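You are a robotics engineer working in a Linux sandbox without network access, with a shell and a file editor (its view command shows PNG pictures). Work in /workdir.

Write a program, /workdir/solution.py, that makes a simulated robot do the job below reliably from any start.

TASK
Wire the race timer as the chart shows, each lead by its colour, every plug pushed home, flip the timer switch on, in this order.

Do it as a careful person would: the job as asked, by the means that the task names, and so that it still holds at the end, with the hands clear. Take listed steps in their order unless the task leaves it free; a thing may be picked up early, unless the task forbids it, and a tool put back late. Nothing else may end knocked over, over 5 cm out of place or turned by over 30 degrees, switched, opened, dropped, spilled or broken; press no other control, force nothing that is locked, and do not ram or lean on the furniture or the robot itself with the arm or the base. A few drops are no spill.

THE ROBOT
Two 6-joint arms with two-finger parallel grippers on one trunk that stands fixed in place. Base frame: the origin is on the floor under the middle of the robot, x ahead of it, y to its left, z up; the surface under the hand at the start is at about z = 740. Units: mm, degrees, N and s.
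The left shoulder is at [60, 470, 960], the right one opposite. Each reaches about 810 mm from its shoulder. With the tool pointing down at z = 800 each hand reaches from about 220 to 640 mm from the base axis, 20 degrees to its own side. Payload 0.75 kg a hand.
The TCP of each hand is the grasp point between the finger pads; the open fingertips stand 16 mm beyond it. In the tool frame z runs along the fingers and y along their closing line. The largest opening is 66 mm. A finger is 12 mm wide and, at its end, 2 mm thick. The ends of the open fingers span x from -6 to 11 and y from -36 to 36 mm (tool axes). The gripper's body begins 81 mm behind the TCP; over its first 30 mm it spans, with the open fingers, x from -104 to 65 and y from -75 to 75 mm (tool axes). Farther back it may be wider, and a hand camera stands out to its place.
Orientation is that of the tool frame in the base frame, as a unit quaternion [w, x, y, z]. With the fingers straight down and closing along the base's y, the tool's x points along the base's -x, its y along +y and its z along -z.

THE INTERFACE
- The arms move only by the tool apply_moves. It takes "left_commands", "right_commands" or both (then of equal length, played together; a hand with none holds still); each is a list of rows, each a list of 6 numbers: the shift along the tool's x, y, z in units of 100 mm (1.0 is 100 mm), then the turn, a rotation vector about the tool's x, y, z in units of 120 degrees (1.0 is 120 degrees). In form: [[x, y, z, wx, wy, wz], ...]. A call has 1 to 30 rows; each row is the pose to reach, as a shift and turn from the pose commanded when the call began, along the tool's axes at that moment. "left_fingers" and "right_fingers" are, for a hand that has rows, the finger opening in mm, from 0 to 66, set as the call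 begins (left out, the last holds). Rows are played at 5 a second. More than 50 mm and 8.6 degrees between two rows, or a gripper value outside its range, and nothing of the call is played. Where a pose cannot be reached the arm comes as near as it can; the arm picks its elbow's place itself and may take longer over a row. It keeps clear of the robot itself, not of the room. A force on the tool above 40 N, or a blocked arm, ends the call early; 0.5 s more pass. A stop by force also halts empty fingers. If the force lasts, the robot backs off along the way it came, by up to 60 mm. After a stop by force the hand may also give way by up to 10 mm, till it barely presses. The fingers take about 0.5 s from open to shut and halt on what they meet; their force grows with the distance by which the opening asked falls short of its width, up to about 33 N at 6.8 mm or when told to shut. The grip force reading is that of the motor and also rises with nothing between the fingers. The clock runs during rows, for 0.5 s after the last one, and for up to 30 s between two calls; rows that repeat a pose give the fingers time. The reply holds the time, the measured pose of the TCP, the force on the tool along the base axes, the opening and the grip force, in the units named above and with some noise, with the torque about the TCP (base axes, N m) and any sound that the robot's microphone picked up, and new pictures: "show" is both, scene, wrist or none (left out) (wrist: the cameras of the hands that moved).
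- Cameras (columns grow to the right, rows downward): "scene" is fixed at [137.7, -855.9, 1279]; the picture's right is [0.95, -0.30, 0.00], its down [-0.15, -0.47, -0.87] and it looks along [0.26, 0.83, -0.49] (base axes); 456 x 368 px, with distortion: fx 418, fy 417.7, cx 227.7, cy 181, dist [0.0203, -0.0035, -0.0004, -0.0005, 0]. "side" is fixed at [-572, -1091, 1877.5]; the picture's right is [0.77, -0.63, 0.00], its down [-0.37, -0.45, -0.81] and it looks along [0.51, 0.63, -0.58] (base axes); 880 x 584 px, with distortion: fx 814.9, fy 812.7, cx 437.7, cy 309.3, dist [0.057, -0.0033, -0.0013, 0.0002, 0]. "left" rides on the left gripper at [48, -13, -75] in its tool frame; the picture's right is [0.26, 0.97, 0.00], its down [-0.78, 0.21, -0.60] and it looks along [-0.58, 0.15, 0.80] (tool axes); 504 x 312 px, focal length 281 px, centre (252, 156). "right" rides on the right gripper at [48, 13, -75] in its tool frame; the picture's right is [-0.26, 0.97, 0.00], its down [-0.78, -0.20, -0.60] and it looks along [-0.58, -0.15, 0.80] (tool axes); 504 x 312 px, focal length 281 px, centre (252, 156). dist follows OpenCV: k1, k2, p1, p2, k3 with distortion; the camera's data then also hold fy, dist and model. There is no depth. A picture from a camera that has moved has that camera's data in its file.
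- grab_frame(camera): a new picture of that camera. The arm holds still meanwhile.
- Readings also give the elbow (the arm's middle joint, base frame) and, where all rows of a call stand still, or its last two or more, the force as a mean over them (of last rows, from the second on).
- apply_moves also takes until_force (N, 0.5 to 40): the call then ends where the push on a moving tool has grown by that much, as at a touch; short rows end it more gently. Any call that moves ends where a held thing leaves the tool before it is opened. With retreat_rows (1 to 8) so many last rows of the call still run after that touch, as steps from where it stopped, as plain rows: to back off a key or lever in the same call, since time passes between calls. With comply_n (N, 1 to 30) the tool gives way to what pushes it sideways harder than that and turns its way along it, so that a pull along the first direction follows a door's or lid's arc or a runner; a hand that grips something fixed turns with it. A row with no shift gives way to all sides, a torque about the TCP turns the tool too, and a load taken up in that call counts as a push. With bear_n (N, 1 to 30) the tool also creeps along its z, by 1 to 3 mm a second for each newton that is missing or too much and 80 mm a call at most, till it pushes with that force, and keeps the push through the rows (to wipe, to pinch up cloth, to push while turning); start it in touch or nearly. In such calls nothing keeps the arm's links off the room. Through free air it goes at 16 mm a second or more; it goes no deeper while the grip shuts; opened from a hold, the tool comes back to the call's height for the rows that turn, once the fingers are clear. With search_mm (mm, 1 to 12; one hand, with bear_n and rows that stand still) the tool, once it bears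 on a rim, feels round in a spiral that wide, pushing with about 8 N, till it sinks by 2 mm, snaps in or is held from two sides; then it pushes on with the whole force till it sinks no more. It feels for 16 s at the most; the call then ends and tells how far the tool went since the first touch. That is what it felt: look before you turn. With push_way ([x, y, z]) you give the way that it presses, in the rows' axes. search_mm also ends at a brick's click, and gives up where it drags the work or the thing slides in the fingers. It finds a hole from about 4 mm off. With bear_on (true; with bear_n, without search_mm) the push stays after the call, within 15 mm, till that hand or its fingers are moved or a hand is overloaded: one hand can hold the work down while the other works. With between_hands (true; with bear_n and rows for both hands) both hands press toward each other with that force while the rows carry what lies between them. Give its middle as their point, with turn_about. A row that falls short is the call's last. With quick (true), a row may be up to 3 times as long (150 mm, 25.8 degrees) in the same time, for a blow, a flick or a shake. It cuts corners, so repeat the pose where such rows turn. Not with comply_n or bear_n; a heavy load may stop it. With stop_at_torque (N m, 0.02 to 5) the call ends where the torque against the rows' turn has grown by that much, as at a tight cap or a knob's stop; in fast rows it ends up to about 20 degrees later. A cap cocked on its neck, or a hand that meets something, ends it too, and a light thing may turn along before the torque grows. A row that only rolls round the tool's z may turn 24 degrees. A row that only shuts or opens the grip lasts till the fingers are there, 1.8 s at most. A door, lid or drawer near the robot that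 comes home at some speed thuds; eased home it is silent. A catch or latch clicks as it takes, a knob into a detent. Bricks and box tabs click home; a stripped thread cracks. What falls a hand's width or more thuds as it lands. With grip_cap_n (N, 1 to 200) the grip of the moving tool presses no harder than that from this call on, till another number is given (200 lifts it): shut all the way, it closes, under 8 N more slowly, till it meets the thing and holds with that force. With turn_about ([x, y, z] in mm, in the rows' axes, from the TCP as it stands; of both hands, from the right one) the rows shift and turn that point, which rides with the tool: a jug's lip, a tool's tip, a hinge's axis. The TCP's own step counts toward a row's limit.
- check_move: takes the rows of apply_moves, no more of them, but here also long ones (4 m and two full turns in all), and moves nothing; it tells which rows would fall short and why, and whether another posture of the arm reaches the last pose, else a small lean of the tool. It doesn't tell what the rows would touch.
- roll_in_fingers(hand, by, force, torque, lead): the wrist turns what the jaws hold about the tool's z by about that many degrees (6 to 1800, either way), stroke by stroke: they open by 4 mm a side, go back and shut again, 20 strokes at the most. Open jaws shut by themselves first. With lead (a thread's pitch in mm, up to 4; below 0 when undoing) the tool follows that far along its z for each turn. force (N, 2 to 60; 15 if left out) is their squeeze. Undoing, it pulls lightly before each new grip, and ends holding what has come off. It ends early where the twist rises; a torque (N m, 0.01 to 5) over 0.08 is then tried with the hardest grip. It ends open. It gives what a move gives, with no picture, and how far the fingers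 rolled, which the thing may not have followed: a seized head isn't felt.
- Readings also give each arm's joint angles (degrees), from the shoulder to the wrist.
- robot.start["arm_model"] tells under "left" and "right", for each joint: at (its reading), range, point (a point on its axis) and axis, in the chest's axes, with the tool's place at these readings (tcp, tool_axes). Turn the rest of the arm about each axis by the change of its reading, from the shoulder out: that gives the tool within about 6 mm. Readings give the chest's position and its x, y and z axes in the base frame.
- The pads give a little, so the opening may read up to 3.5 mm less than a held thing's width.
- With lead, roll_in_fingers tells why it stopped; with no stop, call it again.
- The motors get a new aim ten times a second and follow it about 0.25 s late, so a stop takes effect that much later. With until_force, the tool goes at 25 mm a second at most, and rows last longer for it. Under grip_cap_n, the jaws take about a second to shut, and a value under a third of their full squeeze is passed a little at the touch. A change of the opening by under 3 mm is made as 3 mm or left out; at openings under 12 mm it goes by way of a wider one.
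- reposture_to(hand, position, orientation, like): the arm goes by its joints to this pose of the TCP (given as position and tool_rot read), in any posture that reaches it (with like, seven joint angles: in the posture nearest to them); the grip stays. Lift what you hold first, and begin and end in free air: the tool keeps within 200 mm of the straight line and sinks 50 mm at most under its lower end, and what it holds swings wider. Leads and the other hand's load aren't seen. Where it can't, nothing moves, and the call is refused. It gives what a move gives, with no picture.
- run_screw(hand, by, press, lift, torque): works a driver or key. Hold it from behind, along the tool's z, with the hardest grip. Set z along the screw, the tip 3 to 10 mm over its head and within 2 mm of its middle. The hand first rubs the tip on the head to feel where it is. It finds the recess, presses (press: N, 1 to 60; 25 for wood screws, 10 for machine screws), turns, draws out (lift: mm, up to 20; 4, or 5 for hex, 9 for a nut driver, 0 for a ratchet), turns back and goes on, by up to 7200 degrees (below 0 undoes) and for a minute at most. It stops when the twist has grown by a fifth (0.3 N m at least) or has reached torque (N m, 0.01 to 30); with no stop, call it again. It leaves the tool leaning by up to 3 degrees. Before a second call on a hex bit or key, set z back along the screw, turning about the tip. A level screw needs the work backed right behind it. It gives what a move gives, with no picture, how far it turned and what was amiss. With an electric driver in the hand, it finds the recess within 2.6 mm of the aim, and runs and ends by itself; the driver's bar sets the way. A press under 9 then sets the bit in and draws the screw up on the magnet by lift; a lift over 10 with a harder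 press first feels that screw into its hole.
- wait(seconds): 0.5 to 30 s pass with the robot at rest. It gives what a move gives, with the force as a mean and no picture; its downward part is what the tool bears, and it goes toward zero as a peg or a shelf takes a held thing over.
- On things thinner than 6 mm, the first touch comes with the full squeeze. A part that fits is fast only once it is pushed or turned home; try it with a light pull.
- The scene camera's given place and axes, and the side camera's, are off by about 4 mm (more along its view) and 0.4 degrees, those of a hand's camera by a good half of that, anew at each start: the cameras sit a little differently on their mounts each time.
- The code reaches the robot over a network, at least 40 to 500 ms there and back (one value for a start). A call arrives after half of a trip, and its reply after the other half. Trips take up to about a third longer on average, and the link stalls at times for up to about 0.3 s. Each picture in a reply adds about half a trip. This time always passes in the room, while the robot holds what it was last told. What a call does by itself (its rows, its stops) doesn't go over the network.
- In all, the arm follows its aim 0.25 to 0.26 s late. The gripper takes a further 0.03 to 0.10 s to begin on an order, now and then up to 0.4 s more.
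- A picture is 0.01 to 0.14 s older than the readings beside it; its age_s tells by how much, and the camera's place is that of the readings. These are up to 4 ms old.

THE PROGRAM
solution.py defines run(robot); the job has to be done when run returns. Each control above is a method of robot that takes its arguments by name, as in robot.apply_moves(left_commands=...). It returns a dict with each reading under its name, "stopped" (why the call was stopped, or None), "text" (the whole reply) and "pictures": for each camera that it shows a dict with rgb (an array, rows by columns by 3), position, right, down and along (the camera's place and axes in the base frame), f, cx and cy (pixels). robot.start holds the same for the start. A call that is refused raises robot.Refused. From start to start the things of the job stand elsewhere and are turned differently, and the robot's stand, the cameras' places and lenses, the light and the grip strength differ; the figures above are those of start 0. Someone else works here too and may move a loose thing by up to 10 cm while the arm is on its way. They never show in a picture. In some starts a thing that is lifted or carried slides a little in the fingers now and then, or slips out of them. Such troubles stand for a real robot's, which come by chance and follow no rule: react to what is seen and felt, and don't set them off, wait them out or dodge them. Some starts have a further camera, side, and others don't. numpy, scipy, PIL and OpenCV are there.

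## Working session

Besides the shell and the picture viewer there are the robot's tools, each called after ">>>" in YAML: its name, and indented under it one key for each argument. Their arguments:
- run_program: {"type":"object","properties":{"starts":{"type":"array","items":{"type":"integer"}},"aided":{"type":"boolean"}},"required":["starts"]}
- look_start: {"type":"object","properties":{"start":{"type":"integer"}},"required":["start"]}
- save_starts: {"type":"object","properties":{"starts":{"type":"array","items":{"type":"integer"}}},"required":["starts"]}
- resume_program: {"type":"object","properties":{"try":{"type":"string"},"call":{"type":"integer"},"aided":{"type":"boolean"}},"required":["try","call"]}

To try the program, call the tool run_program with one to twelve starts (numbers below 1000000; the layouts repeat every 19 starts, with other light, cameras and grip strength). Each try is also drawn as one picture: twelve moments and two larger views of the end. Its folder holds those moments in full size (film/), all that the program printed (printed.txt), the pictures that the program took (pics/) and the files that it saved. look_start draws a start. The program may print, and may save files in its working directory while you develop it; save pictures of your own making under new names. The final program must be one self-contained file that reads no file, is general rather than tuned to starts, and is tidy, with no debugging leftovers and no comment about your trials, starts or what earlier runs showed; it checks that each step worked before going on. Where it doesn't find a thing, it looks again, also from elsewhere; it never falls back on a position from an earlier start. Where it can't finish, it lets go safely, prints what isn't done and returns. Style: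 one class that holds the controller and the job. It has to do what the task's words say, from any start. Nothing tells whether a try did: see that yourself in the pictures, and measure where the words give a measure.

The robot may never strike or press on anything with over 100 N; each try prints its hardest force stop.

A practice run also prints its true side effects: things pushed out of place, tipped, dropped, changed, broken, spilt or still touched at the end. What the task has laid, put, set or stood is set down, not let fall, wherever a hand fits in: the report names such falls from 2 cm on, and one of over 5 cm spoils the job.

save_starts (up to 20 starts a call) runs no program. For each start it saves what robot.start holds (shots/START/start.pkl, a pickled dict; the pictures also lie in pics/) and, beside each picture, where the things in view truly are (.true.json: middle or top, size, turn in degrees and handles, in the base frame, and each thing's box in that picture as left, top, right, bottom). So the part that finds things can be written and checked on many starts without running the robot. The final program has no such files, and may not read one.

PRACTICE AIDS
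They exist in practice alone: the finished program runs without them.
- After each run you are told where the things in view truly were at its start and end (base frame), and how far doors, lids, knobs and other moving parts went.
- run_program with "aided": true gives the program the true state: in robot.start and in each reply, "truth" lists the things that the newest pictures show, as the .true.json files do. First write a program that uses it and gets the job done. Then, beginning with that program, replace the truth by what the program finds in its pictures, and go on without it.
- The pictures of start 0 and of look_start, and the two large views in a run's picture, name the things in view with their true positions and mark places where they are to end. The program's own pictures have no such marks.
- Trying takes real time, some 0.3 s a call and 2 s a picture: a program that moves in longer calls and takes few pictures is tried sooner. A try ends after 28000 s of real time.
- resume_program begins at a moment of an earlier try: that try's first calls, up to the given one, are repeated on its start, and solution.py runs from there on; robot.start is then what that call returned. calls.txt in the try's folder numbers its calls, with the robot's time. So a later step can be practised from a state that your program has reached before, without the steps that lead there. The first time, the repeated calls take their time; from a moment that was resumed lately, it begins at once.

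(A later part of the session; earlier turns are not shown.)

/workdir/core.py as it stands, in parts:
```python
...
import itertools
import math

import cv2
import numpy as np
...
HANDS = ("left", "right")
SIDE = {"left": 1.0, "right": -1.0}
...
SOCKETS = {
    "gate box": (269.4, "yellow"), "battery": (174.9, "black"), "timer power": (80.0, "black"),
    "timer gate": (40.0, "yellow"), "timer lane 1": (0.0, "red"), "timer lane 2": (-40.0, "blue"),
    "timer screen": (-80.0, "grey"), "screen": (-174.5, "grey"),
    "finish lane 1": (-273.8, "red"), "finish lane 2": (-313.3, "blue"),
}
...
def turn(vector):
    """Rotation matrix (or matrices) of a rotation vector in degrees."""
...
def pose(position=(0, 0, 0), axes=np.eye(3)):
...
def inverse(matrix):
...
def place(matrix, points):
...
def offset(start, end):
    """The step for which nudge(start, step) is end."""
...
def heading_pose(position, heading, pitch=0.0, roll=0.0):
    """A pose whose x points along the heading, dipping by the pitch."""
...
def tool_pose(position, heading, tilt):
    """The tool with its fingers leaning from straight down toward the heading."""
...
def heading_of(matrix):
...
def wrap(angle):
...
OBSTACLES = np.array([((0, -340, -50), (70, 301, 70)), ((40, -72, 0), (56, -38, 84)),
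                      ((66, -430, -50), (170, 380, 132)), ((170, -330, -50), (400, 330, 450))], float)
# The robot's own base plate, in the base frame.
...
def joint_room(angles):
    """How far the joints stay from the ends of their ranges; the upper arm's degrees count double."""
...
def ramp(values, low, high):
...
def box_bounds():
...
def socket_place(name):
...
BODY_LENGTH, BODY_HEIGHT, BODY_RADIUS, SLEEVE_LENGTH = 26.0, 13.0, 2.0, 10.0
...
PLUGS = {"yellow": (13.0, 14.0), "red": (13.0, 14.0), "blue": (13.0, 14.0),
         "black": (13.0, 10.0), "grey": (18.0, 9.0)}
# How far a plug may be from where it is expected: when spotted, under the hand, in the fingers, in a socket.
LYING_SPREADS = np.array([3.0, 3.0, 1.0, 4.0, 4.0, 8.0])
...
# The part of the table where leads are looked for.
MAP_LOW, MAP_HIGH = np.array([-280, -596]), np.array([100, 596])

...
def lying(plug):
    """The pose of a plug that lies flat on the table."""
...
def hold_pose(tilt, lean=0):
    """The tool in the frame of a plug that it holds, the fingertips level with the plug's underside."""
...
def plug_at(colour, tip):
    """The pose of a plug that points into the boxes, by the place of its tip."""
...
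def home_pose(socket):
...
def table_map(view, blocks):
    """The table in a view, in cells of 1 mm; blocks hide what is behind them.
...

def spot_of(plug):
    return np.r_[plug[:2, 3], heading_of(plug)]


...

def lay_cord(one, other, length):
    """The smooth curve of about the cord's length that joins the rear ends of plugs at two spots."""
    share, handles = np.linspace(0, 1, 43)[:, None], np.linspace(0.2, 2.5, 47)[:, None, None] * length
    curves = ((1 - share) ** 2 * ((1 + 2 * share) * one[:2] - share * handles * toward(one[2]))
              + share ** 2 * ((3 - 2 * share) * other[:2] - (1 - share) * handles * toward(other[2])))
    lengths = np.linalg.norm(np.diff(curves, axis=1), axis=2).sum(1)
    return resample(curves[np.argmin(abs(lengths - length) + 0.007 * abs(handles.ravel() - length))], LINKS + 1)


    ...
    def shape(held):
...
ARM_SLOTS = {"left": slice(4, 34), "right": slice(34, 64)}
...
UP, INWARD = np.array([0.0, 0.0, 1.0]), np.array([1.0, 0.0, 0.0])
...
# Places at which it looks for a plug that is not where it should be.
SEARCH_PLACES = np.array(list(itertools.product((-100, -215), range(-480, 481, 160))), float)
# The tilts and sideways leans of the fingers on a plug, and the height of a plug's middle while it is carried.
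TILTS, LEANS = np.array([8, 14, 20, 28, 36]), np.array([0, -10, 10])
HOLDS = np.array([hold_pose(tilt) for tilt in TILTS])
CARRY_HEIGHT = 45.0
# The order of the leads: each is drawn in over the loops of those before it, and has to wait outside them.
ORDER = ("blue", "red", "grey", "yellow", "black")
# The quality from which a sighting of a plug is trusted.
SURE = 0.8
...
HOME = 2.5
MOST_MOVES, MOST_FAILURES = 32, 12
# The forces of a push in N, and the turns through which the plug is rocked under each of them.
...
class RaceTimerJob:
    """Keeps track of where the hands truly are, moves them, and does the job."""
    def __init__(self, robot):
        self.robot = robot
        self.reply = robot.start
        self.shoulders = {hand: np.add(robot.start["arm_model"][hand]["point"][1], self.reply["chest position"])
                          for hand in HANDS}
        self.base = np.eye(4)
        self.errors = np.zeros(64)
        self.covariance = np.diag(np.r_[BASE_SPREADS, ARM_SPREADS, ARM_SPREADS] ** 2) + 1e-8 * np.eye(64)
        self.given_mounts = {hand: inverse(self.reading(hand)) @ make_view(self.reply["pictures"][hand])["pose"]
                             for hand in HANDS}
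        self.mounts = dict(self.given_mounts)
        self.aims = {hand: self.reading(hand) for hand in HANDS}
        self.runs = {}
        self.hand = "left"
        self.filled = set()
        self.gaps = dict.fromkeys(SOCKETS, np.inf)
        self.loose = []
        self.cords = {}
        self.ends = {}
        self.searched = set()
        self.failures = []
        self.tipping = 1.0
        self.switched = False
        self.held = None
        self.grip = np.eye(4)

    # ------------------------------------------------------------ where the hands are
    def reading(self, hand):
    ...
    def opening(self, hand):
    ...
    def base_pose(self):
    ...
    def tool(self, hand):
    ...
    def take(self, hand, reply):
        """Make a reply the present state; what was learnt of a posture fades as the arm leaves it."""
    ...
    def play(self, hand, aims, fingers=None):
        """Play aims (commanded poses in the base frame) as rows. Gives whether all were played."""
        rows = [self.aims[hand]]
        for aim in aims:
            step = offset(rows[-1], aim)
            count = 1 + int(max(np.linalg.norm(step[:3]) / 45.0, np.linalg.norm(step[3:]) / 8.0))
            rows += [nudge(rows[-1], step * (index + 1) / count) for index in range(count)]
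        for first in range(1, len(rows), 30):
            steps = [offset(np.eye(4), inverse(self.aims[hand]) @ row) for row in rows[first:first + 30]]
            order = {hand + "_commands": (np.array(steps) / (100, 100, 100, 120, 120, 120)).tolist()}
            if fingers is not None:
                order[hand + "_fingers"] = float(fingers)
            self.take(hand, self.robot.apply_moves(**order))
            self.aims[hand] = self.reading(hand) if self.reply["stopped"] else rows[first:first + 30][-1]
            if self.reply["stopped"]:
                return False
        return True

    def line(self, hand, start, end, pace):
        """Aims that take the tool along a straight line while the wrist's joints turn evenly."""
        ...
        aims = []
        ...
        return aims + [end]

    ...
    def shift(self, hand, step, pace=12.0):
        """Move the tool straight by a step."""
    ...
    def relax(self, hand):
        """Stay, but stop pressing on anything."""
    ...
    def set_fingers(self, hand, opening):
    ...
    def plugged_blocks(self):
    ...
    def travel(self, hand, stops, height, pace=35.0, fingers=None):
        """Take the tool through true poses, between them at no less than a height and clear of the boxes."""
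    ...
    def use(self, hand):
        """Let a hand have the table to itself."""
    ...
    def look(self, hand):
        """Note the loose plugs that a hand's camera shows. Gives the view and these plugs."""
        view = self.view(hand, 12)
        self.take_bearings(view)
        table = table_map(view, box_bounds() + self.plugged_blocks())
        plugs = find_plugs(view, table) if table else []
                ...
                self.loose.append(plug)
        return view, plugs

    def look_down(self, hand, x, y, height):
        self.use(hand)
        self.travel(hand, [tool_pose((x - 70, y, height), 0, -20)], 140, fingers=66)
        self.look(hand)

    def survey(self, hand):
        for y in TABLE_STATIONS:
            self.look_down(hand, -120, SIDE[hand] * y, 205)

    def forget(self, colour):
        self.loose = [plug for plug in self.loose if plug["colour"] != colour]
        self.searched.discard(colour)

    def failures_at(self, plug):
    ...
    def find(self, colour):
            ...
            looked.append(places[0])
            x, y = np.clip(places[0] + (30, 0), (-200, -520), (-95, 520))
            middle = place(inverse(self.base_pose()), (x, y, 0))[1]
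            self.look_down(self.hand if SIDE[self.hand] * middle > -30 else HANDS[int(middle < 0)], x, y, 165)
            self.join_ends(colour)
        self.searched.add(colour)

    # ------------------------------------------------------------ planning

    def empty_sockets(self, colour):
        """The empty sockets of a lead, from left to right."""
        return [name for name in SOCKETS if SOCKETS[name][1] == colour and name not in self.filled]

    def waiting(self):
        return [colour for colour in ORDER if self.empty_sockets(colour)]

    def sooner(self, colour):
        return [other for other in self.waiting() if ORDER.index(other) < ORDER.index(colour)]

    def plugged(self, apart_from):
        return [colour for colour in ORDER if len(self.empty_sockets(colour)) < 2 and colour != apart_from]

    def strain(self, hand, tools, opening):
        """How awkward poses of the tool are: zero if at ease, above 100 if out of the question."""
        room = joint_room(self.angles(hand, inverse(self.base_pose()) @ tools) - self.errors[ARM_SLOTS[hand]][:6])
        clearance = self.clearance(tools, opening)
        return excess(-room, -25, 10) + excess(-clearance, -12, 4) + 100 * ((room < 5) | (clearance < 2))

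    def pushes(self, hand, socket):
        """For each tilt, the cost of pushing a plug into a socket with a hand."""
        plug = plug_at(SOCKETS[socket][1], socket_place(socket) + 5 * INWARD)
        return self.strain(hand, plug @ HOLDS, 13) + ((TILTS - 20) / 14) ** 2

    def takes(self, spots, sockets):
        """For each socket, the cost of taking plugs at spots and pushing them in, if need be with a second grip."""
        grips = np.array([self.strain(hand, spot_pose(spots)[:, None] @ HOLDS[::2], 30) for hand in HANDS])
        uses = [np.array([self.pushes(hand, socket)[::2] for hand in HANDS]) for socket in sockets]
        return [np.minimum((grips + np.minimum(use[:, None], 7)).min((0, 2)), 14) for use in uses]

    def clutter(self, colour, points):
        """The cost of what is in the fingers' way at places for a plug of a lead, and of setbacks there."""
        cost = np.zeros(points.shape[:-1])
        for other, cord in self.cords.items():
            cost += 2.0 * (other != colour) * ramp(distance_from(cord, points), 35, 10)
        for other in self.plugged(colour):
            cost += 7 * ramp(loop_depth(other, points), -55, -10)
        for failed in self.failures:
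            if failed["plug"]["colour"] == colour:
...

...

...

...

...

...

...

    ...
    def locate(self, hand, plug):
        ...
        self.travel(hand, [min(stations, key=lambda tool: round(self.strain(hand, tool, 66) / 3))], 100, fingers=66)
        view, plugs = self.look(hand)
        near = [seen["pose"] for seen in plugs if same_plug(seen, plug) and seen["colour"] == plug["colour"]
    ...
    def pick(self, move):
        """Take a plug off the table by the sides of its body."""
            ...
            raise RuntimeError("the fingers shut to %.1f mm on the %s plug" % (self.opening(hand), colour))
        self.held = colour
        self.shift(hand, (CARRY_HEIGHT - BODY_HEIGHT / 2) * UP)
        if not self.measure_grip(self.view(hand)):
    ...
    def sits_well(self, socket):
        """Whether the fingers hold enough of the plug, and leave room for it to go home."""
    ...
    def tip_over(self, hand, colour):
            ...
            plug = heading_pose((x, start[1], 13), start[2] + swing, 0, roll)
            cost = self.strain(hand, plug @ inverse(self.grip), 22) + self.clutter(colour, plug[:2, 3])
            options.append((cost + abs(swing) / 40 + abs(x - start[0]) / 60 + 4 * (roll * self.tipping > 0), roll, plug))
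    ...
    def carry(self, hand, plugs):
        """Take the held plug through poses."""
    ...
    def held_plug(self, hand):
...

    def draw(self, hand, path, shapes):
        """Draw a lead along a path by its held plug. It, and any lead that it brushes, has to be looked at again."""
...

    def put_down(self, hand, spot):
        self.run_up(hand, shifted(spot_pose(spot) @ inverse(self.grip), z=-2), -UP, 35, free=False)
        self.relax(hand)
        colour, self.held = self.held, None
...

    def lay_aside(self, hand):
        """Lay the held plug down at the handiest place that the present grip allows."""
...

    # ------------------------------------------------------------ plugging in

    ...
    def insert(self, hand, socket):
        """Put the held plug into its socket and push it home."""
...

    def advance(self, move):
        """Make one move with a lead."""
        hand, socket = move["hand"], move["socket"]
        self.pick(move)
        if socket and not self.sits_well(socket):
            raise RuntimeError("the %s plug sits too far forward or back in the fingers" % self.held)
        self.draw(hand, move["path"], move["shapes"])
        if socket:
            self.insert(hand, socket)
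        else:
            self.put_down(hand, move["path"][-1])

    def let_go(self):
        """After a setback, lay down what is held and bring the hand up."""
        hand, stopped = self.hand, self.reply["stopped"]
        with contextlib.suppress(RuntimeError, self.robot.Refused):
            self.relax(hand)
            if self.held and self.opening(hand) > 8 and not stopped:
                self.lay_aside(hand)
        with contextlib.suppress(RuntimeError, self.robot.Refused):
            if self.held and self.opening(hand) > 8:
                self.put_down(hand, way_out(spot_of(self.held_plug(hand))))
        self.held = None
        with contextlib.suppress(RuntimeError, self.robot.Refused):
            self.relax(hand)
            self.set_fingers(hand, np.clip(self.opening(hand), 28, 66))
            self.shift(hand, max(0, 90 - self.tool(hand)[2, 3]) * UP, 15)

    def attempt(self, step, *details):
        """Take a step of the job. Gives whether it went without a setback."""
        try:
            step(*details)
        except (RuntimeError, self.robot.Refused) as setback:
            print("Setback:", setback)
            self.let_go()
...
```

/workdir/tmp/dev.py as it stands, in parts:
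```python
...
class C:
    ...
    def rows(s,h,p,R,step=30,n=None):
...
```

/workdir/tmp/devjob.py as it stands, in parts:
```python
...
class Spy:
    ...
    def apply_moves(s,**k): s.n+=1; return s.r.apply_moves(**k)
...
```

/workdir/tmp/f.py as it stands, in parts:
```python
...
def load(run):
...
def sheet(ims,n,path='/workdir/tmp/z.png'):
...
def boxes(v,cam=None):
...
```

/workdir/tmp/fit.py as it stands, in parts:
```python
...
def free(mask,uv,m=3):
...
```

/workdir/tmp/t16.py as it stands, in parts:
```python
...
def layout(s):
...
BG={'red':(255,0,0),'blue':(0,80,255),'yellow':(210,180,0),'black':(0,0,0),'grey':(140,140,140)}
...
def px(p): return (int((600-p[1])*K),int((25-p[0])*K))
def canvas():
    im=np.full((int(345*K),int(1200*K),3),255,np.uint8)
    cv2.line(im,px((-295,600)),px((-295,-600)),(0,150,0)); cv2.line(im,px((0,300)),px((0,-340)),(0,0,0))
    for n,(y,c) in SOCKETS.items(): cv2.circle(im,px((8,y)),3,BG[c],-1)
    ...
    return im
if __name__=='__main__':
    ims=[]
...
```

```bash
cd /workdir; mkdir -p old/parts_020; cp parts/* old/parts_020/; cat > parts/d_cord.py <<'E'


# ---------------------------------------------------------------- how the cords lie

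# A spot is a plug's x, y and heading. A cord is a row of points from one plug's middle to the other's.
CORD_POINTS = 21
# How far apart the plugs of a straight lead are, and how far its loop reaches once it is plugged in.
LENGTHS = {"yellow": 399.0, "red": 428.0, "blue": 428.0, "black": 273.0, "grey": 273.0}
LOOP_REACH = {"yellow": 165.0, "red": 165.0, "blue": 165.0, "black": 138.0, "grey": 138.0}
# The leads in the order of wiring. Each has the socket to be filled first, the hand on whose side
# its other end trails meanwhile, and where its first plug should set out from: x, least and most y.
APPROACHES = {"blue": ("timer lane 2", "right", -140, -70, -20), "red": ("finish lane 1", "left", -185, -80, 80),
              "grey": ("screen", "left", -195, -60, 80), "black": ("timer power", "left", -145, 60, 110),
              "yellow": ("timer gate", "left", -180, -50, 60)}
TABLE_EDGE, TABLE_END = -276.0, 600.0
# The heights of a plug's middle while it is carried over the loops, and the most while its lead hangs from it.
CARRY_HEIGHT, HOIST_HEIGHT = 65.0, 465.0


def toward(heading):
    return np.stack([np.cos(np.radians(heading)), np.sin(np.radians(heading))], -1)


def bearing(vectors):
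    return np.degrees(np.arctan2(vectors[..., 1], vectors[..., 0]))


def excess(values, allowed, scale):
    """A cost that is zero up to what is allowed, and one at a scale beyond that."""
    return np.maximum(0, (values - allowed) / scale) ** 2


def spot_of(plug):
    return np.r_[plug[:2, 3], heading_of(plug)]


def spot_pose(spots, height=BODY_HEIGHT / 2):
    return heading_pose(np.multiply(spots, (1, 1, 0)) + (0, 0, height), np.asarray(spots)[..., 2])


def end_spots(cord):
    """The spots of the plugs at the start and at the end of a cord."""
    return np.c_[cord[[0, -1]], bearing(cord[[0, -1]] - cord[[1, -2]])]


def resample(path, count, length=np.inf):
    """So many evenly spaced points along a path, or along its first length."""
    arc = np.r_[0, np.cumsum(np.linalg.norm(np.diff(path, axis=0), axis=1) + 1e-6)]
    return np.transpose([np.interp(np.linspace(0, min(length, arc[-1]), count), arc, values) for values in path.T])


def curved_cord(one, other, length):
    """The smooth curve of about the cord's length that joins the rear ends of plugs at two spots."""
    share, handles = np.linspace(0, 1, 43)[:, None], np.linspace(0.2, 2.5, 47)[:, None, None] * length
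    curves = ((1 - share) ** 2 * ((1 + 2 * share) * one[:2] - share * handles * toward(one[2]))
              + share ** 2 * ((3 - 2 * share) * other[:2] - (1 - share) * handles * toward(other[2])))
    lengths = np.linalg.norm(np.diff(curves, axis=1), axis=2).sum(1)
    return resample(curves[np.argmin(abs(lengths - length) + 0.007 * abs(handles.ravel() - length))], CORD_POINTS)


def straight_cord(spots, length):
    """The cords that trail straight behind plugs at spots."""
    return spots[..., None, :2] - np.linspace(0, length, CORD_POINTS)[:, None] * toward(spots[..., None, 2])


def winding(cord):
    """Through how many degrees a cord bends in all."""
    return abs(wrap(np.diff(bearing(np.diff(cord, axis=0))))).sum()


def distance_from(points, cords):
    """For each point of the cords, how far it is from the nearest of the points."""
    return KDTree(points).query(cords)[0]


def loop_depth(colour, points):
    """How deep points lie within the loop that a lead makes once it is plugged in; below zero outside it."""
    low, high = sorted(y for y, wanted in SOCKETS.values() if wanted == colour)
    radius = min((high - low) / 2, 120)
    beyond = radius + np.stack([-points[..., 0] - LOOP_REACH[colour],
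                                np.maximum(low - points[..., 1], points[..., 1] - high)], -1)
    return radius - np.linalg.norm(np.maximum(beyond, 0), axis=-1) - np.minimum(beyond.max(-1), 0)


def table_room(points):
    """How far points are from the table's edges and from what stands on it."""
    gaps = [np.linalg.norm(np.maximum(0, np.maximum(low - points, points - high)), axis=-1)
            for low, high in OBSTACLES[..., :2]]
    return np.min(gaps + [points[..., 0] - TABLE_EDGE, TABLE_END - abs(points[..., 1])], 0)


def all_lanes(colour):
    """The spots behind which a lead has room to lie straight, and its cords there."""
    spots = np.array(list(itertools.product(range(-195, 200, 25), range(-540, 541, 20), range(-120, 121, 10))), float)
    cords = straight_cord(spots, LENGTHS[colour])
    roomy = table_room(cords).min(1) > 45
    return spots[roomy], cords[roomy]


def unreadiness(colour, cords):
    """The cost of drawing a lead to its first socket, by the plug at the start of each of the cords."""
    _, hand, x, least, most = APPROACHES[colour]
    near, far = cords[..., 0, :], cords[..., -1, :]
    return (excess(abs(near[..., 0] - x), 15, 20) + excess(abs(far[..., 0] - x), 25, 50)
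            + excess(abs(near[..., 1] - (least + most) / 2), (most - least) / 2, 25)
            + excess(SIDE[hand] * (near[..., 1] - far[..., 1]), -0.75 * LENGTHS[colour], 30))


def way_out(spot):
    """Where a plug is once it is drawn back from the boxes."""
    return np.r_[spot[0] if abs(spot[1]) > 420 else min(spot[0], -85), spot[1:]]


def plugging_path(start, socket):
    """The spots that take a plug before a socket; from far off it draws its lead along in front of the loops."""
    out, before = way_out(start), np.array([-92, SOCKETS[socket][0], 0])
    first, hand = APPROACHES[SOCKETS[socket][1]][:2]
    if socket == first and SIDE[hand] * (out[1] - before[1]) > 80:
        return np.array([out, (out[0], before[1] + 25 * SIDE[hand], -60 * SIDE[hand]), before])
    return np.array([out, (out + before) / 2, before])


def drawn_cord(cord, socket):
    """About how a cord lies once the plug at its start is drawn into a socket."""
    path = plugging_path(end_spots(cord)[0], socket)[::-1, :2]
    return resample(np.vstack([home_pose(socket)[:2, 3], path, cord]), CORD_POINTS, LENGTHS[SOCKETS[socket][1]] + 30)


def room_needed(colour, cord, sockets):
    """Points on the table that a lead passes or covers while it goes from lying so into the sockets."""
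    grid = np.array(list(itertools.product(range(-200, 0, 15), range(-330, 300, 15))), float)
    points = [grid[loop_depth(colour, grid) > 0]]
    for socket in sockets:
        points += [resample(cord, 40), resample(plugging_path(end_spots(cord)[0], socket)[:, :2], 20)]
        cord = drawn_cord(cord, socket)[::-1]
    return np.vstack(points)


def hoist_height(colour):
    return min(LENGTHS[colour] + 100, HOIST_HEIGHT)


def laying_arc(colour, lane):
    """The places through which a plug comes down on a lane, so that its hanging lead settles straight behind it."""
    length, angles = LENGTHS[colour], np.radians([80, 80, 65, 50, 35, 22])
    heights = np.r_[hoist_height(colour), length * np.sin(angles[1:])]
    return np.c_[lane[:2] - np.outer((length + 10) * (1 - np.cos(angles)), toward(lane[2])), heights]


def breaks_in(table, colour):
    """The places on the table's map at which the picture of a vivid lead is cut by something that lies on it."""
    pieces, count = ndimage.label(table["likeness"][colour] > 0.5, np.ones((3, 3)))
    reached = sum((ndimage.distance_transform_edt(pieces != piece) < 13 for piece in range(1, count + 1)
                   if (pieces == piece).sum() > 30), np.zeros(pieces.shape))
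    return table["corner"] + np.argwhere((reached > 1) & (table["seen"] > 0))
E
python3 - <<'E'
import re
p='/workdir/parts/f_plan.py'; s=open(p).read()
head=s[:s.index('    # ------------------------------------------------------------ planning')]
head=head.replace('''        """Note the loose plugs that a hand's camera shows. Gives the view and these plugs."""''','''        """Note the loose plugs that a hand's camera shows. Gives the view, its map of the table and these plugs."""''')
head=head.replace("table = table_map(view, box_bounds() + self.plugged_blocks())","table = table_map(view, box_bounds() + list(OBSTACLES[2:]) + self.plugged_blocks())")
head=head.replace("return view, plugs","return view, table, plugs")
head=head.replace('''    def look_down(self, hand, x, y, height):
        self.use(hand)
        self.travel(hand, [tool_pose((x - 70, y, height), 0, -20)], 140, fingers=66)
        self.look(hand)
''','''    def look_down(self, hand, x, y, height):
        """Look at a place from as steeply as the arm can. Gives the map of the table."""
        stations = [tool_pose((x - back, y, height), 0, tilt) for back, tilt in ((70, -20), (130, 0), (200, 15))]
        self.use(hand)
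        self.travel(hand, [min(stations, key=lambda tool: self.strain(hand, tool, 66) > 100)], 140, fingers=66)
        return self.look(hand)[1]

    def look_at(self, point):
        x, y = np.clip(point + (30, 0), (-200, -520), (200 if abs(point[1]) > 400 else -95, 520))
        middle = place(inverse(self.base_pose()), (x, y, 0))[1]
        return self.look_down(self.hand if SIDE[self.hand] * middle > -30 else HANDS[int(middle < 0)], x, y, 165)
''')
head=head.replace("lay_cord(","curved_cord(")
head=head.replace('''            x, y = np.clip(places[0] + (30, 0), (-200, -520), (-95, 520))
            middle = place(inverse(self.base_pose()), (x, y, 0))[1]
            self.look_down(self.hand if SIDE[self.hand] * middle > -30 else HANDS[int(middle < 0)], x, y, 165)
''','''            self.look_at(places[0])
''')
head+='''    def lies_on(self, upper, lower):
        """Whether one lead lies across another: it was moved later, or the picture shows it on top."""
        points = resample(self.cords[upper], 60)
        gaps = distance_from(resample(self.cords[lower], 60), points)
        if upper == lower or gaps.min() > 14:
            return False
        if self.moved_at[upper] != self.moved_at[lower]:
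            return self.moved_at[upper] > self.moved_at[lower]
        if frozenset((upper, lower)) not in self.cut:
            table = self.look_at(points[gaps < gaps.min() + 5].mean(0))
            self.cut[frozenset((upper, lower))] = [
                colour for colour in (upper, lower) if table and colour in VIVID
                and (distance_from(points[gaps < 30], breaks_in(table, colour)) < 25).any()]
        cut = self.cut[frozenset((upper, lower))]
        return upper not in cut and (lower in cut or lower not in VIVID)

'''
plan='''    # ------------------------------------------------------------ planning

    def empty_sockets(self, colour):
        """The empty sockets of a lead, in the order in which they are to be filled."""
        return sorted((name for name in SOCKETS if SOCKETS[name][1] == colour and name not in self.filled),
                      key=lambda name: name != APPROACHES[colour][0])

    def waiting(self):
        return [colour for colour in APPROACHES if self.empty_sockets(colour)]

    def loose_ends(self, colour):
        """The plugs of a lead that are seen lying on the table, each with the cord from it on."""
        return [(plug, cord) for plug, cord in zip(self.ends[colour], (self.cords[colour], self.cords[colour][::-1]))
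                if plug["quality"] > 0 and "socket" not in plug]

    def strain(self, hand, tools, opening):
        """How awkward poses of the tool are: zero if at ease, above 100 if out of the question."""
        room = joint_room(self.angles(hand, inverse(self.base_pose()) @ tools) - self.errors[ARM_SLOTS[hand]][:6])
        clearance = self.clearance(tools, opening)
        return excess(-room, -25, 10) + excess(-clearance, -12, 4) + 100 * ((room < 5) | (clearance < 2))

    def holding(self, hand, spots, height=BODY_HEIGHT / 2):
        """For each tilt, the strain of holding a plug at spots."""
        return self.strain(hand, spot_pose(spots, height)[..., None, :, :] @ HOLDS, 30)

    def pushes(self, hand, socket):
        """For each tilt, the cost of pushing a plug into a socket with a hand."""
        plug = plug_at(SOCKETS[socket][1], socket_place(socket) + 5 * INWARD)
        return self.strain(hand, plug @ HOLDS, 13) + ((TILTS - 20) / 14) ** 2

    def takes(self, spots, socket):
        """The cost of taking a plug from spots into a socket, with the hand and tilt that suit best."""
        return np.min([(self.holding(hand, spots) + self.pushes(hand, socket)).min(-1) for hand in HANDS], 0)

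    def aloft(self, hand, grip, points, heading, penalties=0):
        """The handiest pose of a held plug at one of the points, and its cost; the higher, the freer it may turn."""
        plugs = heading_pose(points[:, None], heading + SWINGS[:, 0], -SWINGS[:, 1])
        costs = (self.strain(hand, plugs @ inverse(grip), 13) + np.reshape(penalties, (-1, 1))
                 + ((SWINGS / (0.15, 0.12)) ** 2).sum(1) / points[:, 2:] ** 2)
        return plugs[np.unravel_index(costs.argmin(), costs.shape)], costs.min()

    def laying(self, hand, grip, colour, lane):
        """The poses through which a plug comes down on a lane, and their cost."""
        plugs, costs = zip(*[self.aloft(hand, grip, point[None], lane[2]) for point in laying_arc(colour, lane)])
        return list(plugs) + [spot_pose(lane, CARRY_HEIGHT)], max(costs) / 2

    def clutter(self, colour, cords):
        """The cost of other leads and their loops near the points of cords."""
        cost = np.zeros(cords.shape[:-2])
        for other in APPROACHES.keys() - {colour}:
            if other in self.waiting() and other in self.cords:
                gaps = distance_from(resample(self.cords[other], 60), cords).min(-1)
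                cost += 4 * ramp(gaps, 60, 25) + 6 * ramp(gaps, 25, 12)
            if len(self.empty_sockets(other)) < 2:
                cost += 6 * ramp(loop_depth(other, cords).max(-1), -40, 10)
        return cost

    def gripping_cost(self, hand, plug):
        """For each tilt, the cost of taking a plug where it lies, and the best lean for that."""
        holds = np.array([[hold_pose(tilt, lean) for lean in LEANS] for tilt in TILTS])
        costs = self.strain(hand, lying(plug["pose"]) @ holds, 30) + 0.12 * abs(LEANS)
        cost = costs.min(1) + self.clutter(plug["colour"], plug["pose"][None, :2, 3]) / 4 + min(plug["crowding"], 3)
        for failed in self.failures_at(plug):
            cost += 2 + (failed["hand"] == hand) * (0.5 + (TILTS == failed["tilt"]))
        return cost + 3 * ramp(plug["quality"], SURE, 0.6), LEANS[costs.argmin(1)]

    def best_moves(self, plug, hand, costs, **details):
        """A list with the move at the tilt that costs least, if any is feasible."""
        grips, leans = self.gripping_cost(hand, plug)
        tilt = np.argmin(grips + costs)
        move = {"plug": plug, "hand": hand, "tilt": TILTS[tilt], "lean": leans[tilt], "cost": (grips + costs)[tilt]}
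        return [{"lane": None, "socket": None, **move, **details}] * bool(move["cost"] < 100)

    def plugging_cost(self, hand, spot, socket):
        """For each tilt, the cost of carrying a plug from a spot to a socket and pushing it in."""
        return self.holding(hand, plugging_path(spot, socket)[1:], CARRY_HEIGHT).max(0) / 2 + self.pushes(hand, socket)

    def laying_moves(self, colour, hand, lanes, costs, socket=None):
        """The best moves that hoist a lead and lay it on one of the lanes; with a socket, the plug goes on into it."""
        shoulder, moves = place(self.base_pose(), self.shoulders[hand])[:2], []
        starts = lanes[:, :2] - 0.8 * LENGTHS[colour] * toward(lanes[:, 2])
        costs = costs + sum(excess(np.linalg.norm(ends - shoulder, axis=1), 560, 50) for ends in (starts, lanes[:, :2]))
        handy = np.argsort(costs)[:150]
        costs = costs[handy, None] + self.holding(hand, lanes[handy], CARRY_HEIGHT if socket else BODY_HEIGHT / 2)
        for index in np.argsort(costs.min(1))[:4]:
            lane, tilt = lanes[handy[index]], costs[index].argmin()
            cost = costs[index] + self.laying(hand, inverse(HOLDS[tilt]), colour, lane)[1]
            cost += self.plugging_cost(hand, lane, socket) if socket else 4 + abs(TILTS - 15) / 20
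            for plug, _ in self.loose_ends(colour):
                moves += self.best_moves(plug, hand, cost, lane=lane, socket=socket,
                                         cord=straight_cord(lane, LENGTHS[colour]))
        return moves

    def wiring_moves(self, colour):
        """The moves that take a plug into the lead's next socket, or lay the lead ready for that."""
        socket, first, moves = self.empty_sockets(colour)[0], len(self.empty_sockets(colour)) == 2, []
        for (plug, cord), hand in itertools.product(self.loose_ends(colour), HANDS):
            cost = self.plugging_cost(hand, spot_of(plug["pose"]), socket)
            cost += first * unreadiness(colour, cord) / (1 + self.layings[colour])
            moves += self.best_moves(plug, hand, cost, socket=socket, cord=cord)
        if not first:
            return moves or self.handing_moves(colour, socket)
        lanes, cords = all_lanes(colour)
        ready = unreadiness(colour, cords) < 12
        lanes, cords, hand = lanes[ready], cords[ready], APPROACHES[colour][1]
        costs = unreadiness(colour, cords) + self.clutter(colour, cords) / 2 + self.layings[colour]
        moves += self.laying_moves(colour, hand, lanes, costs + 1, socket)
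        costs += self.takes(lanes, socket) + self.clutter(colour, cords[:, :2]) / 2
        return moves + self.laying_moves(colour, hand, lanes, costs)

    def handing_moves(self, colour, socket):
        """The moves that put a lead's second plug where the hand that can push it in reaches it."""
        anchor, moves = self.cords[colour][0], []
        spots = np.array([(x, y, bearing(np.array([x, y]) - anchor)) for x in (-195, -170, -145)
                          for y in SOCKETS[socket][0] + np.arange(-160, 161, 20)])
        costs = self.takes(spots, socket) + self.clutter(colour, spots[:, None, :2])
        costs += excess(abs(np.linalg.norm(spots[:, :2] - anchor, axis=1) / LENGTHS[colour] - 0.75), 0.1, 0.05)
        for (plug, cord), hand in itertools.product(self.loose_ends(colour), HANDS):
            totals = costs[:, None] + self.holding(hand, spots)
            best = totals.min(1).argmin()
            moves += self.best_moves(plug, hand, totals[best], spot=spots[best], cord=cord)
        return moves

    def parking_moves(self, colour, room):
        """The moves that lay a lead clear of the others, of some room, and of those to be wired before it."""
        (lanes, cords), (socket, hand) = all_lanes(colour), APPROACHES[colour][:2]
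        costs = self.clutter(colour, cords) + excess(-table_room(cords).min(1), -70, 15)
        costs += 30 * ramp(distance_from(room, cords).min(1), 62, 42)
        for other in self.waiting()[:self.waiting().index(colour)]:
            _, side, x, least, most = APPROACHES[other]
            cord = straight_cord(np.array([x, (least + most) / 2, -90 * SIDE[side]]), LENGTHS[other])
            costs += 4 * ramp(distance_from(room_needed(other, cord, self.empty_sockets(other)), cords).min(1), 62, 42)
        handy = np.argsort(costs)[:900]
        lanes, cords, costs = lanes[handy], cords[handy], costs[handy]
        costs += np.minimum(unreadiness(colour, cords) + self.takes(lanes, socket),
                            5 + np.minimum(self.holding(hand, lanes).min(1), 10)) / 2
        return [move for hand in HANDS for move in self.laying_moves(colour, hand, lanes, costs)]

    def next_move(self):
        """Go on with the next lead, but first clear away what lies in its way, from the top down."""
        found = [colour for colour in self.waiting() if colour in self.ends]
        movable = [colour for colour in found if len(self.empty_sockets(colour)) == 2
                   and self.layings[colour] < MOST_LAYINGS]
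        for colour in found:
            move = cheapest(move for move in self.wiring_moves(colour) if move["cost"] < 40)
            cord = move["cord"] if move else self.cords[colour]
            room = room_needed(colour, cord, self.empty_sockets(colour) if move else [])
            pile = [other for other in movable if other != colour
                    and (distance_from(room, self.cords[other]).min() < 36 or self.lies_on(other, colour))]
            for lower in pile:
                pile += [upper for upper in movable if upper not in pile and self.lies_on(upper, lower)]
            tops = [lower for lower in pile if not any(self.lies_on(upper, lower) for upper in pile)]
            move = cheapest(move for other in tops or pile for move in self.parking_moves(other, room)) or move
            if not move and colour in movable:
                move = cheapest(self.parking_moves(colour, room[:1]))
            if move:
                return move
        return None
'''
open(p,'w').write(head+plan)

p='/workdir/parts/e_ctl.py'; s=open(p).read()
s=s.replace('''SEARCH_PLACES = np.array(list(itertools.product((-100, -215), range(-480, 481, 160))), float)
# The tilts and sideways leans of the fingers on a plug, and the height of a plug's middle while it is carried.''','''SEARCH_PLACES = np.array([*itertools.product((-100, -215), range(-480, 481, 160)),
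                          *itertools.product((20, 140), (-490, 490))], float)
# The tilts and sideways leans of the fingers on a plug, and the turns and upward pitches of a hoisted plug.''')
s=s.replace("LEANS = np.array([8, 14, 20, 28, 36]), np.array([0, -10, 10])","LEANS = np.array([8, 14, 20, 28, 36]), np.array([0, -10, 10, -18, 18])")
s=s.replace('''CARRY_HEIGHT = 45.0
# The order of the leads: each is drawn in over the loops of those before it, and has to wait outside them.
ORDER = ("blue", "red", "grey", "yellow", "black")
''','''SWINGS = np.array(list(itertools.product((0, -20, 20, -45, 45, -70, 70, -100, 100, -130, 130), (0, 15, 30, 45))))
''')
s=s.replace("MOST_MOVES, MOST_FAILURES = 32, 12","MOST_MOVES, MOST_FAILURES, MOST_LAYINGS = 36, 12, 5")
s=s.replace('''        self.searched = set()
''','''        self.searched = set()
        self.cut = {}
        self.moved_at = dict.fromkeys(PLUGS, 0.0)
        self.layings = dict.fromkeys(PLUGS, 0)
''')
s=s.replace('''        self.held = None
        self.grip''','''        self.held = None
        self.refuge = None
        self.grip''')
old=s[s.index("        for first in range(1, len(rows), 30):"):s.index("    def line(self")]
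new='''        del rows[0]
        while rows:
            steps = [offset(np.eye(4), inverse(self.aims[hand]) @ row) for row in rows[:30]]
            order = {hand + "_commands": (np.array(steps) / (100, 100, 100, 120, 120, 120)).tolist()}
            if fingers is not None:
                order[hand + "_fingers"] = float(fingers)
            self.take(hand, self.robot.apply_moves(**order))
            if self.reply["stopped"]:
                self.aims[hand] = self.reading(hand)
                return False
            short = re.search(r"out of reach.*?row (\\d+)", self.reply["text"])
            played = int(short.group(1)) if short else len(steps)
            self.aims[hand] = self.renewed_aim(hand) if short else rows[played - 1]
            del rows[:played]
        return True

    def renewed_aim(self, hand):
        """A row that falls short leaves the commanded pose unknown: command the present one."""
        aim = self.reading(hand)
        with contextlib.suppress(self.robot.Refused):
            self.take(hand, self.robot.reposture_to(
                hand=hand, position=self.reply[hand + "_position"], orientation=self.reply[hand + "_tool_rot"],
                like=self.reply[hand + "_joint angles"]))
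        return aim

'''
s=s.replace(old,new)
open(p,'w').write(s)
p='/workdir/parts/a_geo.py'; s=open(p).read()
s=s.replace("import math\n","import math\nimport re\n").replace("((66, -430, -50), (170, 380, 132))","((66, -390, -50), (170, 385, 132))")
open(p,'w').write(s)
p='/workdir/parts/c_plug.py'; s=open(p).read()
s=s.replace("np.array([100, 596])","np.array([280, 596])")
s=s.replace('''# How far a plug may be from where''','''VIVID = ("red", "blue", "yellow")
# How far a plug may be from where''')
open(p,'w').write(s)
p='/workdir/parts/d_cord.py'; s=open(p).read()
s=s.replace('''def spot_of(plug):''','''def cheapest(moves):
    return min(moves, key=lambda move: move["cost"], default=None)


def spot_of(plug):''')
open(p,'w').write(s)

p='/workdir/parts/g_job.py'; s=open(p).read()
s=s.replace("view, plugs = self.look(hand)","view, _, plugs = self.look(hand)")
s=s.replace('''        self.held = colour
        self.shift(hand, (CARRY_HEIGHT''','''        self.held, self.refuge = colour, spot_of(plug)
        self.shift(hand, (CARRY_HEIGHT''')
s=s.replace("self.clutter(colour, plug[:2, 3])","self.clutter(colour, plug[None, :2, 3]) / 2")
old=s[s.index("    def draw(self"):s.index("    def put_down")]
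s=s.replace(old,'''    def disturb(self, cord):
        """Note that the held lead comes to lie so. It, and any lead that it touches, has to be looked at again."""
        self.cords[self.held], self.moved_at[self.held] = cord, self.reply["clock"]
        for colour, other in self.cords.items():
            if distance_from(resample(other, 60), cord).min() < 20:
                self.forget(colour)

    def hoist(self, hand, cord):
        """Peel the held lead off the table until it hangs free."""
        start, shares = way_out(spot_of(self.held_plug(hand))), np.array([0.5, 0.25, 0, -0.25])
        points = np.c_[start[:2] + np.outer(shares, cord[-1] - start[:2]), np.full(4, hoist_height(self.held))]
        top, _ = self.aloft(hand, self.grip, points, start[2], 6 * (0.5 - shares))
        self.carry(hand, [spot_pose(start, CARRY_HEIGHT + 30), top])

    def lay(self, hand, lane):
        """Let the hanging lead down along a lane."""
        plugs, _ = self.laying(hand, self.grip, self.held, lane)
        self.refuge = lane
        self.layings[self.held] += 1
        self.carry(hand, plugs)

''')
old=s[s.index("    def lay_aside"):s.index("    # ------------------------------------------------------------ plugging in")]
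s=s.replace(old,"")
old=s[s.index("    def advance"):s.index("    def attempt")]
s=s.replace(old,'''    def advance(self, move):
        """Make one move with a lead."""
        hand, lane, socket = move["hand"], move["lane"], move["socket"]
        cord = next(cord for plug, cord in self.loose_ends(move["plug"]["colour"]) if plug is move["plug"])
        self.pick(move)
        if socket and not self.sits_well(socket):
            raise RuntimeError("the %s plug sits too far forward or back in the fingers" % self.held)
        self.disturb(cord)
        if lane is not None:
            self.hoist(hand, cord)
            self.disturb(move["cord"])
            self.lay(hand, lane)
        if socket:
            self.disturb(drawn_cord(move["cord"], socket))
            self.carry(hand, spot_pose(plugging_path(self.refuge, socket), CARRY_HEIGHT))
            self.insert(hand, socket)
        else:
            self.put_down(hand, move.get("spot", lane))

    def let_go(self):
        """After a setback, put back what is held and bring the hand up."""
        hand = self.hand
        with contextlib.suppress(RuntimeError, self.robot.Refused):
            self.relax(hand)
            if self.held and self.opening(hand) > 8:
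                self.carry(hand, [spot_pose(way_out(spot_of(self.held_plug(hand))), CARRY_HEIGHT)])
                self.put_down(hand, way_out(self.refuge))
        self.held = None
        with contextlib.suppress(RuntimeError, self.robot.Refused):
            self.relax(hand)
            self.set_fingers(hand, np.clip(self.opening(hand), 28, 66))
            self.shift(hand, max(0, 90 - self.tool(hand)[2, 3]) * UP, 15)

''')
s=s.replace('''    def put_down(self, hand, spot):
        self.run_up''','''    def put_down(self, hand, spot):
        self.carry(hand, [spot_pose(spot, CARRY_HEIGHT - 15)])
        self.run_up''')
open(p,'w').write(s)
E
./build.sh; cat > tmp/sim.py <<'E'
# offline planner rollouts
from t16 import *
import core,os,random
def make(s):
    O,L=layout(s); j=RaceTimerJob.__new__(RaceTimerJob); st=pickle.load(open(f'/workdir/shots/{s}/start.pkl','rb'))
    j.shoulders={h:np.add(st['arm_model'][h]['point'][1],st['chest position']) for h in HANDS}; j.base=pose(-O); j.errors=np.zeros(64)
    j.filled=set(); j.failures=[]; j.cords={}; j.ends={}; j.hand='left'; j.cut={}; j.layings=dict.fromkeys(PLUGS,0)
    r=random.Random(s+int(os.environ.get('SEED',0))*100); j.moved_at={c:r.random() for c in PLUGS}; j.t=1; j.tried={}
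    for c,P in L.items():
        S=[]
        for (p,h),(q,_) in zip(P,P[::-1]):
            d=bearing((p-q)[:2]); S.append(np.r_[p[:2],wrap(d+(h-d+90)%180-90)])
        j.cords[c]=curved_cord(*S,LENGTHS[c])
    return j
def see(j):
    for c,cord in j.cords.items():
        j.ends[c]=[dict(colour=c,pose=spot_pose(s),quality=1,crowding=3*float(sum(ramp(distance_from(resample(k,60),s[:2]),18,8) for o,k in j.cords.items() if o!=c)),**({'socket':1} if any(SOCKETS[n][1]==c and np.hypot(s[0]+13,s[1]-SOCKETS[n][0])<15 for n in j.filled) else {})) for s in end_spots(cord)]
def pic(j,m=None,text=''):
    im=canvas()
    for c,cord in j.cords.items():
        cv2.polylines(im,[np.array([px(p) for p in cord])],False,BG[c],1,cv2.LINE_AA)
        for s in end_spots(cord): cv2.line(im,px(s[:2]-13*toward(s[2])),px(s[:2]+15*toward(s[2])),BG[c],4)
    cv2.putText(im,text,(150,20),0,.4,(0,0,0)); return im
def rollout(s,ims=None):
    j=make(s); out=[]; tot=0; t0=time.time()
    for n in range(int(os.environ.get("N",26))):
        if not j.waiting(): break
        see(j); m=j.next_move()
        if m is None: out.append('STUCK'); break
        c=m['plug']['colour']; lane=m['lane']; near=''
        if lane is not None:
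            g={o:distance_from(resample(k,60),m['cord']).min() for o,k in j.cords.items() if o!=c and j.empty_sockets(o)}
            near=''.join(f"!{o[:3]}{d:.0f}" for o,d in g.items() if d<35); j.layings[c]+=1
        tot+=m['cost']; t=f"{c[0].upper() if c!='black' else 'K'}{'' if lane is None else '(%d,%d,%d)'%tuple(lane)}{'>' if m['socket'] else '~'}{m['cost']:.0f}{near}"; out.append(t)
        j.t+=1; j.moved_at[c]=j.t
        if m['socket']:
            j.filled.add(m['socket']); j.cords[c]=drawn_cord(m['cord'],m['socket'])
            if not j.empty_sockets(c): j.cords[c]=curved_cord(*[spot_of(home_pose(n)) for n in SOCKETS if SOCKETS[n][1]==c],LENGTHS[c])
        elif lane is None: j.cords[c]=curved_cord(end_spots(m['cord'])[1],m['spot'],LENGTHS[c])
        else: j.cords[c]=m['cord']
        if ims is not None and (not m['socket'] or j.empty_sockets(c)): ims.append(pic(j,m,f"{s}: {t} {m['hand'][0]}{m['tilt']}"))
    print(s,len(out),'%.0f'%tot,'%.0fs'%(time.time()-t0),' '.join(out),flush=True)
if __name__=='__main__':
    a=sys.argv[1:]; ims=[]
    for s in map(int,a): ims.append(pic(make(s),None,str(s))); rollout(s,ims)
    if len(a)<4: sheet(ims,3)
E
cd tmp; sed -i 's/^def px(p).*/def px(p): return (int((600-p[1])*K),int((200-p[0])*K))/; s/im=np.full((int(345\*K)/im=np.full((int(490*K)/; s/px((-295,600)),px((-295,-600))/px((-276,600)),px((-276,-600))/' t16.py; export OMP_NUM_THREADS=1 OPENBLAS_NUM_THREADS=1; python sim.py 0
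```

```text
0 15 49 7s R(-195,0,-90)~5 Y(180,540,0)~8 K(105,-540,0)~12 B(-145,-40,90)>1 B>0 R>2 R>1 G(-195,-60,-90)~5 G>1 G>0 K(-170,40,80)~9 K(-145,60,-90)>3 K>0 Y(-195,-40,-90)>2 Y>0
```

```bash
cd /workdir/tmp; export OMP_NUM_THREADS=1 OPENBLAS_NUM_THREADS=1; (python sim.py 1 2 3 4 5 6 7 8 9 > s1.txt &  python sim.py 10 11 12 13 14 15 16 17 18 > s2.txt; wait); cat s1.txt s2.txt
```

```text
1 17 75 10s R(-170,20,-90)~6 G(80,480,-10)~9 Y(-70,60,-90)~12 B(-195,20,-90)~15!red25 K(-120,80,-90)~11 B(-145,-40,90)>6 B>0 R>2 R>1 G(-195,-20,-90)~5 G>0 G>0 Y(-195,0,-90)~7 K>0 K>0 Y>1 Y>0
2 15 59 7s R(-195,0,-90)~6 K(80,-540,0)~15!blu33 Y(180,500,0)~17 B(-145,-40,90)>1 B>0 R>1 R>1 G(-195,-20,-90)~4 G>0 G>0 K(-170,60,80)~8 K(-145,100,-90)>3 K>0 Y(-195,0,-90)>3 Y>0
3 17 69 8s G(30,520,60)~7 R(-195,40,-90)~7 K(155,-480,10)~13 Y(180,540,0)~15!gre22 B>0 B>0 R(-170,-60,-90)~6 R>0 R>0 G(-195,-60,-90)~6 G>1 G>0 K(-170,40,80)~9 K(-145,60,-90)>3 K>0 Y(-195,-40,-90)>2 Y>0
4 16 69 5s Y(180,520,0)~8 B(-195,-60,-90)~19!red3 K(155,-480,10)~12 B(-145,-20,90)>3 B>0 R(-195,-80,-90)~5 R>1 R>1 G(-195,-60,-90)~5 G>1 G>0 K(-170,40,80)~9 K(-145,60,-90)>3 K>0 Y(-195,-40,-90)>2 Y>0
5 19 99 10s B(-70,100,-90)~16 Y(180,-540,0)~13 B(-70,-80,-90)~9 B(-145,-40,90)>5 B>0 R(-120,80,-100)~7 G(130,540,0)~10 R(-170,-60,-90)~6 R>0 R>0 G(-195,-60,-90)~6 G>1 G>0 K(-170,40,80)~10 K(-145,60,-90)>2 K>0 Y(-195,0,90)~9 Y(-195,-40,-90)>4 Y>0
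6 16 81 7s R(-195,0,-90)~9 Y(180,500,0)~12 B(-195,0,-90)~19!red0 K(80,-540,0)~12 B(-145,-40,90)>9 B>0 R>1 R>1 G(-195,-20,-90)~4 G>0 G>0 K(-170,60,80)~8 K(-145,100,-90)>3 K>0 Y(-195,0,-90)>3 Y>0
7 18 109 9s K(80,-540,0)~12 B(-195,20,-90)~19!red1 Y(-120,120,-100)~11 B(-145,-20,90)>3 B>1 R>3 R>0 G(-170,40,-80)~6 G>0 G>0 Y(-195,20,-90)~7 K(80,-500,-10)~12 K(80,-500,-10)~12 K(80,-500,-10)~12 K(80,-500,-10)~12 Y>1 Y>0 STUCK
8 15 54 5s K(180,540,40)~13 Y(180,-540,0)~13 B(-145,-20,90)>1 B>0 R(-170,-60,-90)~5 R>0 R>0 G(-195,-60,-90)~5 G>1 G>0 K(-145,60,-90)>2 K>0 Y(-195,0,90)~9 Y(-195,-40,-90)>4 Y>0
9 15 53 5s K(155,-480,10)~12 Y(180,540,0)~14 B(-145,-20,90)>1 B>0 R(-170,-60,-90)~5 R>0 R>0 G(-195,-60,-90)~5 G>1 G>0 K(-170,40,80)~9 K(-145,60,-90)>3 K>0 Y(-195,-40,-90)>2 Y>0
10 13 33 5s Y(180,500,0)~9 B(-120,-40,90)>1 B>0 R>1 R>1 G(-195,-60,-90)~5 G>1 G>0 K(-170,40,80)~10 K(-145,60,-90)>2 K>0 Y(-195,-40,-90)>2 Y>0
11 15 86 6s K(105,520,0)~9 B(-145,-80,90)~35 Y(180,480,0)~12 B>0 B>0 G(-120,420,70)~11 R>6 R>0 G(-195,-60,-90)~6 G>1 G>0 K(-145,100,-90)>3 K>0 Y(-195,-40,-90)>2 Y>0
12 19 132 10s K(80,-540,0)~15 Y(180,-480,10)~31!blu29!bla2 B(-120,-20,90)>3 B>0 G(80,520,0)~7 R>3 R>0 G(-195,40,-90)~5 G>0 G>0 Y(-195,60,90)~12 K(55,-520,-20)~12 K(55,-520,-20)~12 K(55,-520,-20)~12 K(55,-520,-20)~12 Y(-195,20,-90)~8 Y>1 Y>0 STUCK
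13 21 168 10s R(-70,540,70)~9 K(180,-480,10)~12 B(-195,-20,-90)~21!red2 Y(180,500,0)~19!red6 B(-145,-20,90)>4 B>0 Y(180,500,0)~18!red6 Y(180,500,0)~18!red6 Y(180,500,0)~18!red6 Y(180,500,0)~18!red6 R(-170,-60,-90)~6 R>0 R>0 G(-195,-60,-90)~5 G>1 G>0 K(-170,40,80)~9 K(-145,60,-90)>3 K>0 Y(-195,-40,-90)>6 Y>0
14 18 94 8s B(-70,100,-90)~14 Y(180,-540,0)~13 B(-95,-60,-90)~7 B(-120,-40,90)>6 B>0 G(105,500,0)~7 K(105,-480,0)~12 R>2 R>1 G(-195,-60,-90)~6 G>1 G>0 K(-170,40,80)~9 K(-145,60,-90)>3 K>0 Y(-195,0,90)~9 Y(-195,-40,-90)>4 Y>0
15 15 51 5s Y(180,520,0)~15 B>1 B>0 K(80,-520,-30)~12 R(-195,-20,-90)~4 R>0 R>1 G(-195,-20,-90)~4 G>0 G>0 K(-170,60,80)~8 K(-145,100,-90)>3 K>0 Y(-195,0,-90)>3 Y>0
16 15 53 5s R(-195,0,-90)~7 Y(180,500,0)~10 B(-145,-40,90)>1 B>0 K(80,-500,-10)~13 R>2 R>1 G(-195,-60,-90)~5 G>1 G>0 K(-170,40,80)~9 K(-145,60,-90)>3 K>0 Y(-195,-40,-90)>2 Y>0
17 14 40 4s Y(180,540,0)~10 B(-145,-20,90)>1 B>0 R(-195,-80,-90)~7 R>1 R>1 G(-195,-60,-90)~5 G>1 G>0 K(-170,40,80)~10 K(-145,60,-90)>2 K>0 Y(-195,-40,-90)>2 Y>0
18 19 106 9s Y(180,520,0)~8 B(-45,460,90)~22!red26 K(155,-480,10)~12 B(-195,-120,-90)~14!gre22 B(-145,-20,90)>4 B>0 R(-70,60,-90)~10!yel32 G(-120,100,-90)~8 R(-195,-80,-90)~6 R>1 R>1 G(-195,-60,-90)~6 G>1 G>0 K(-170,40,80)~9 K(-145,60,-90)>3 K>0 Y(-195,-40,-90)>2 Y>0
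```

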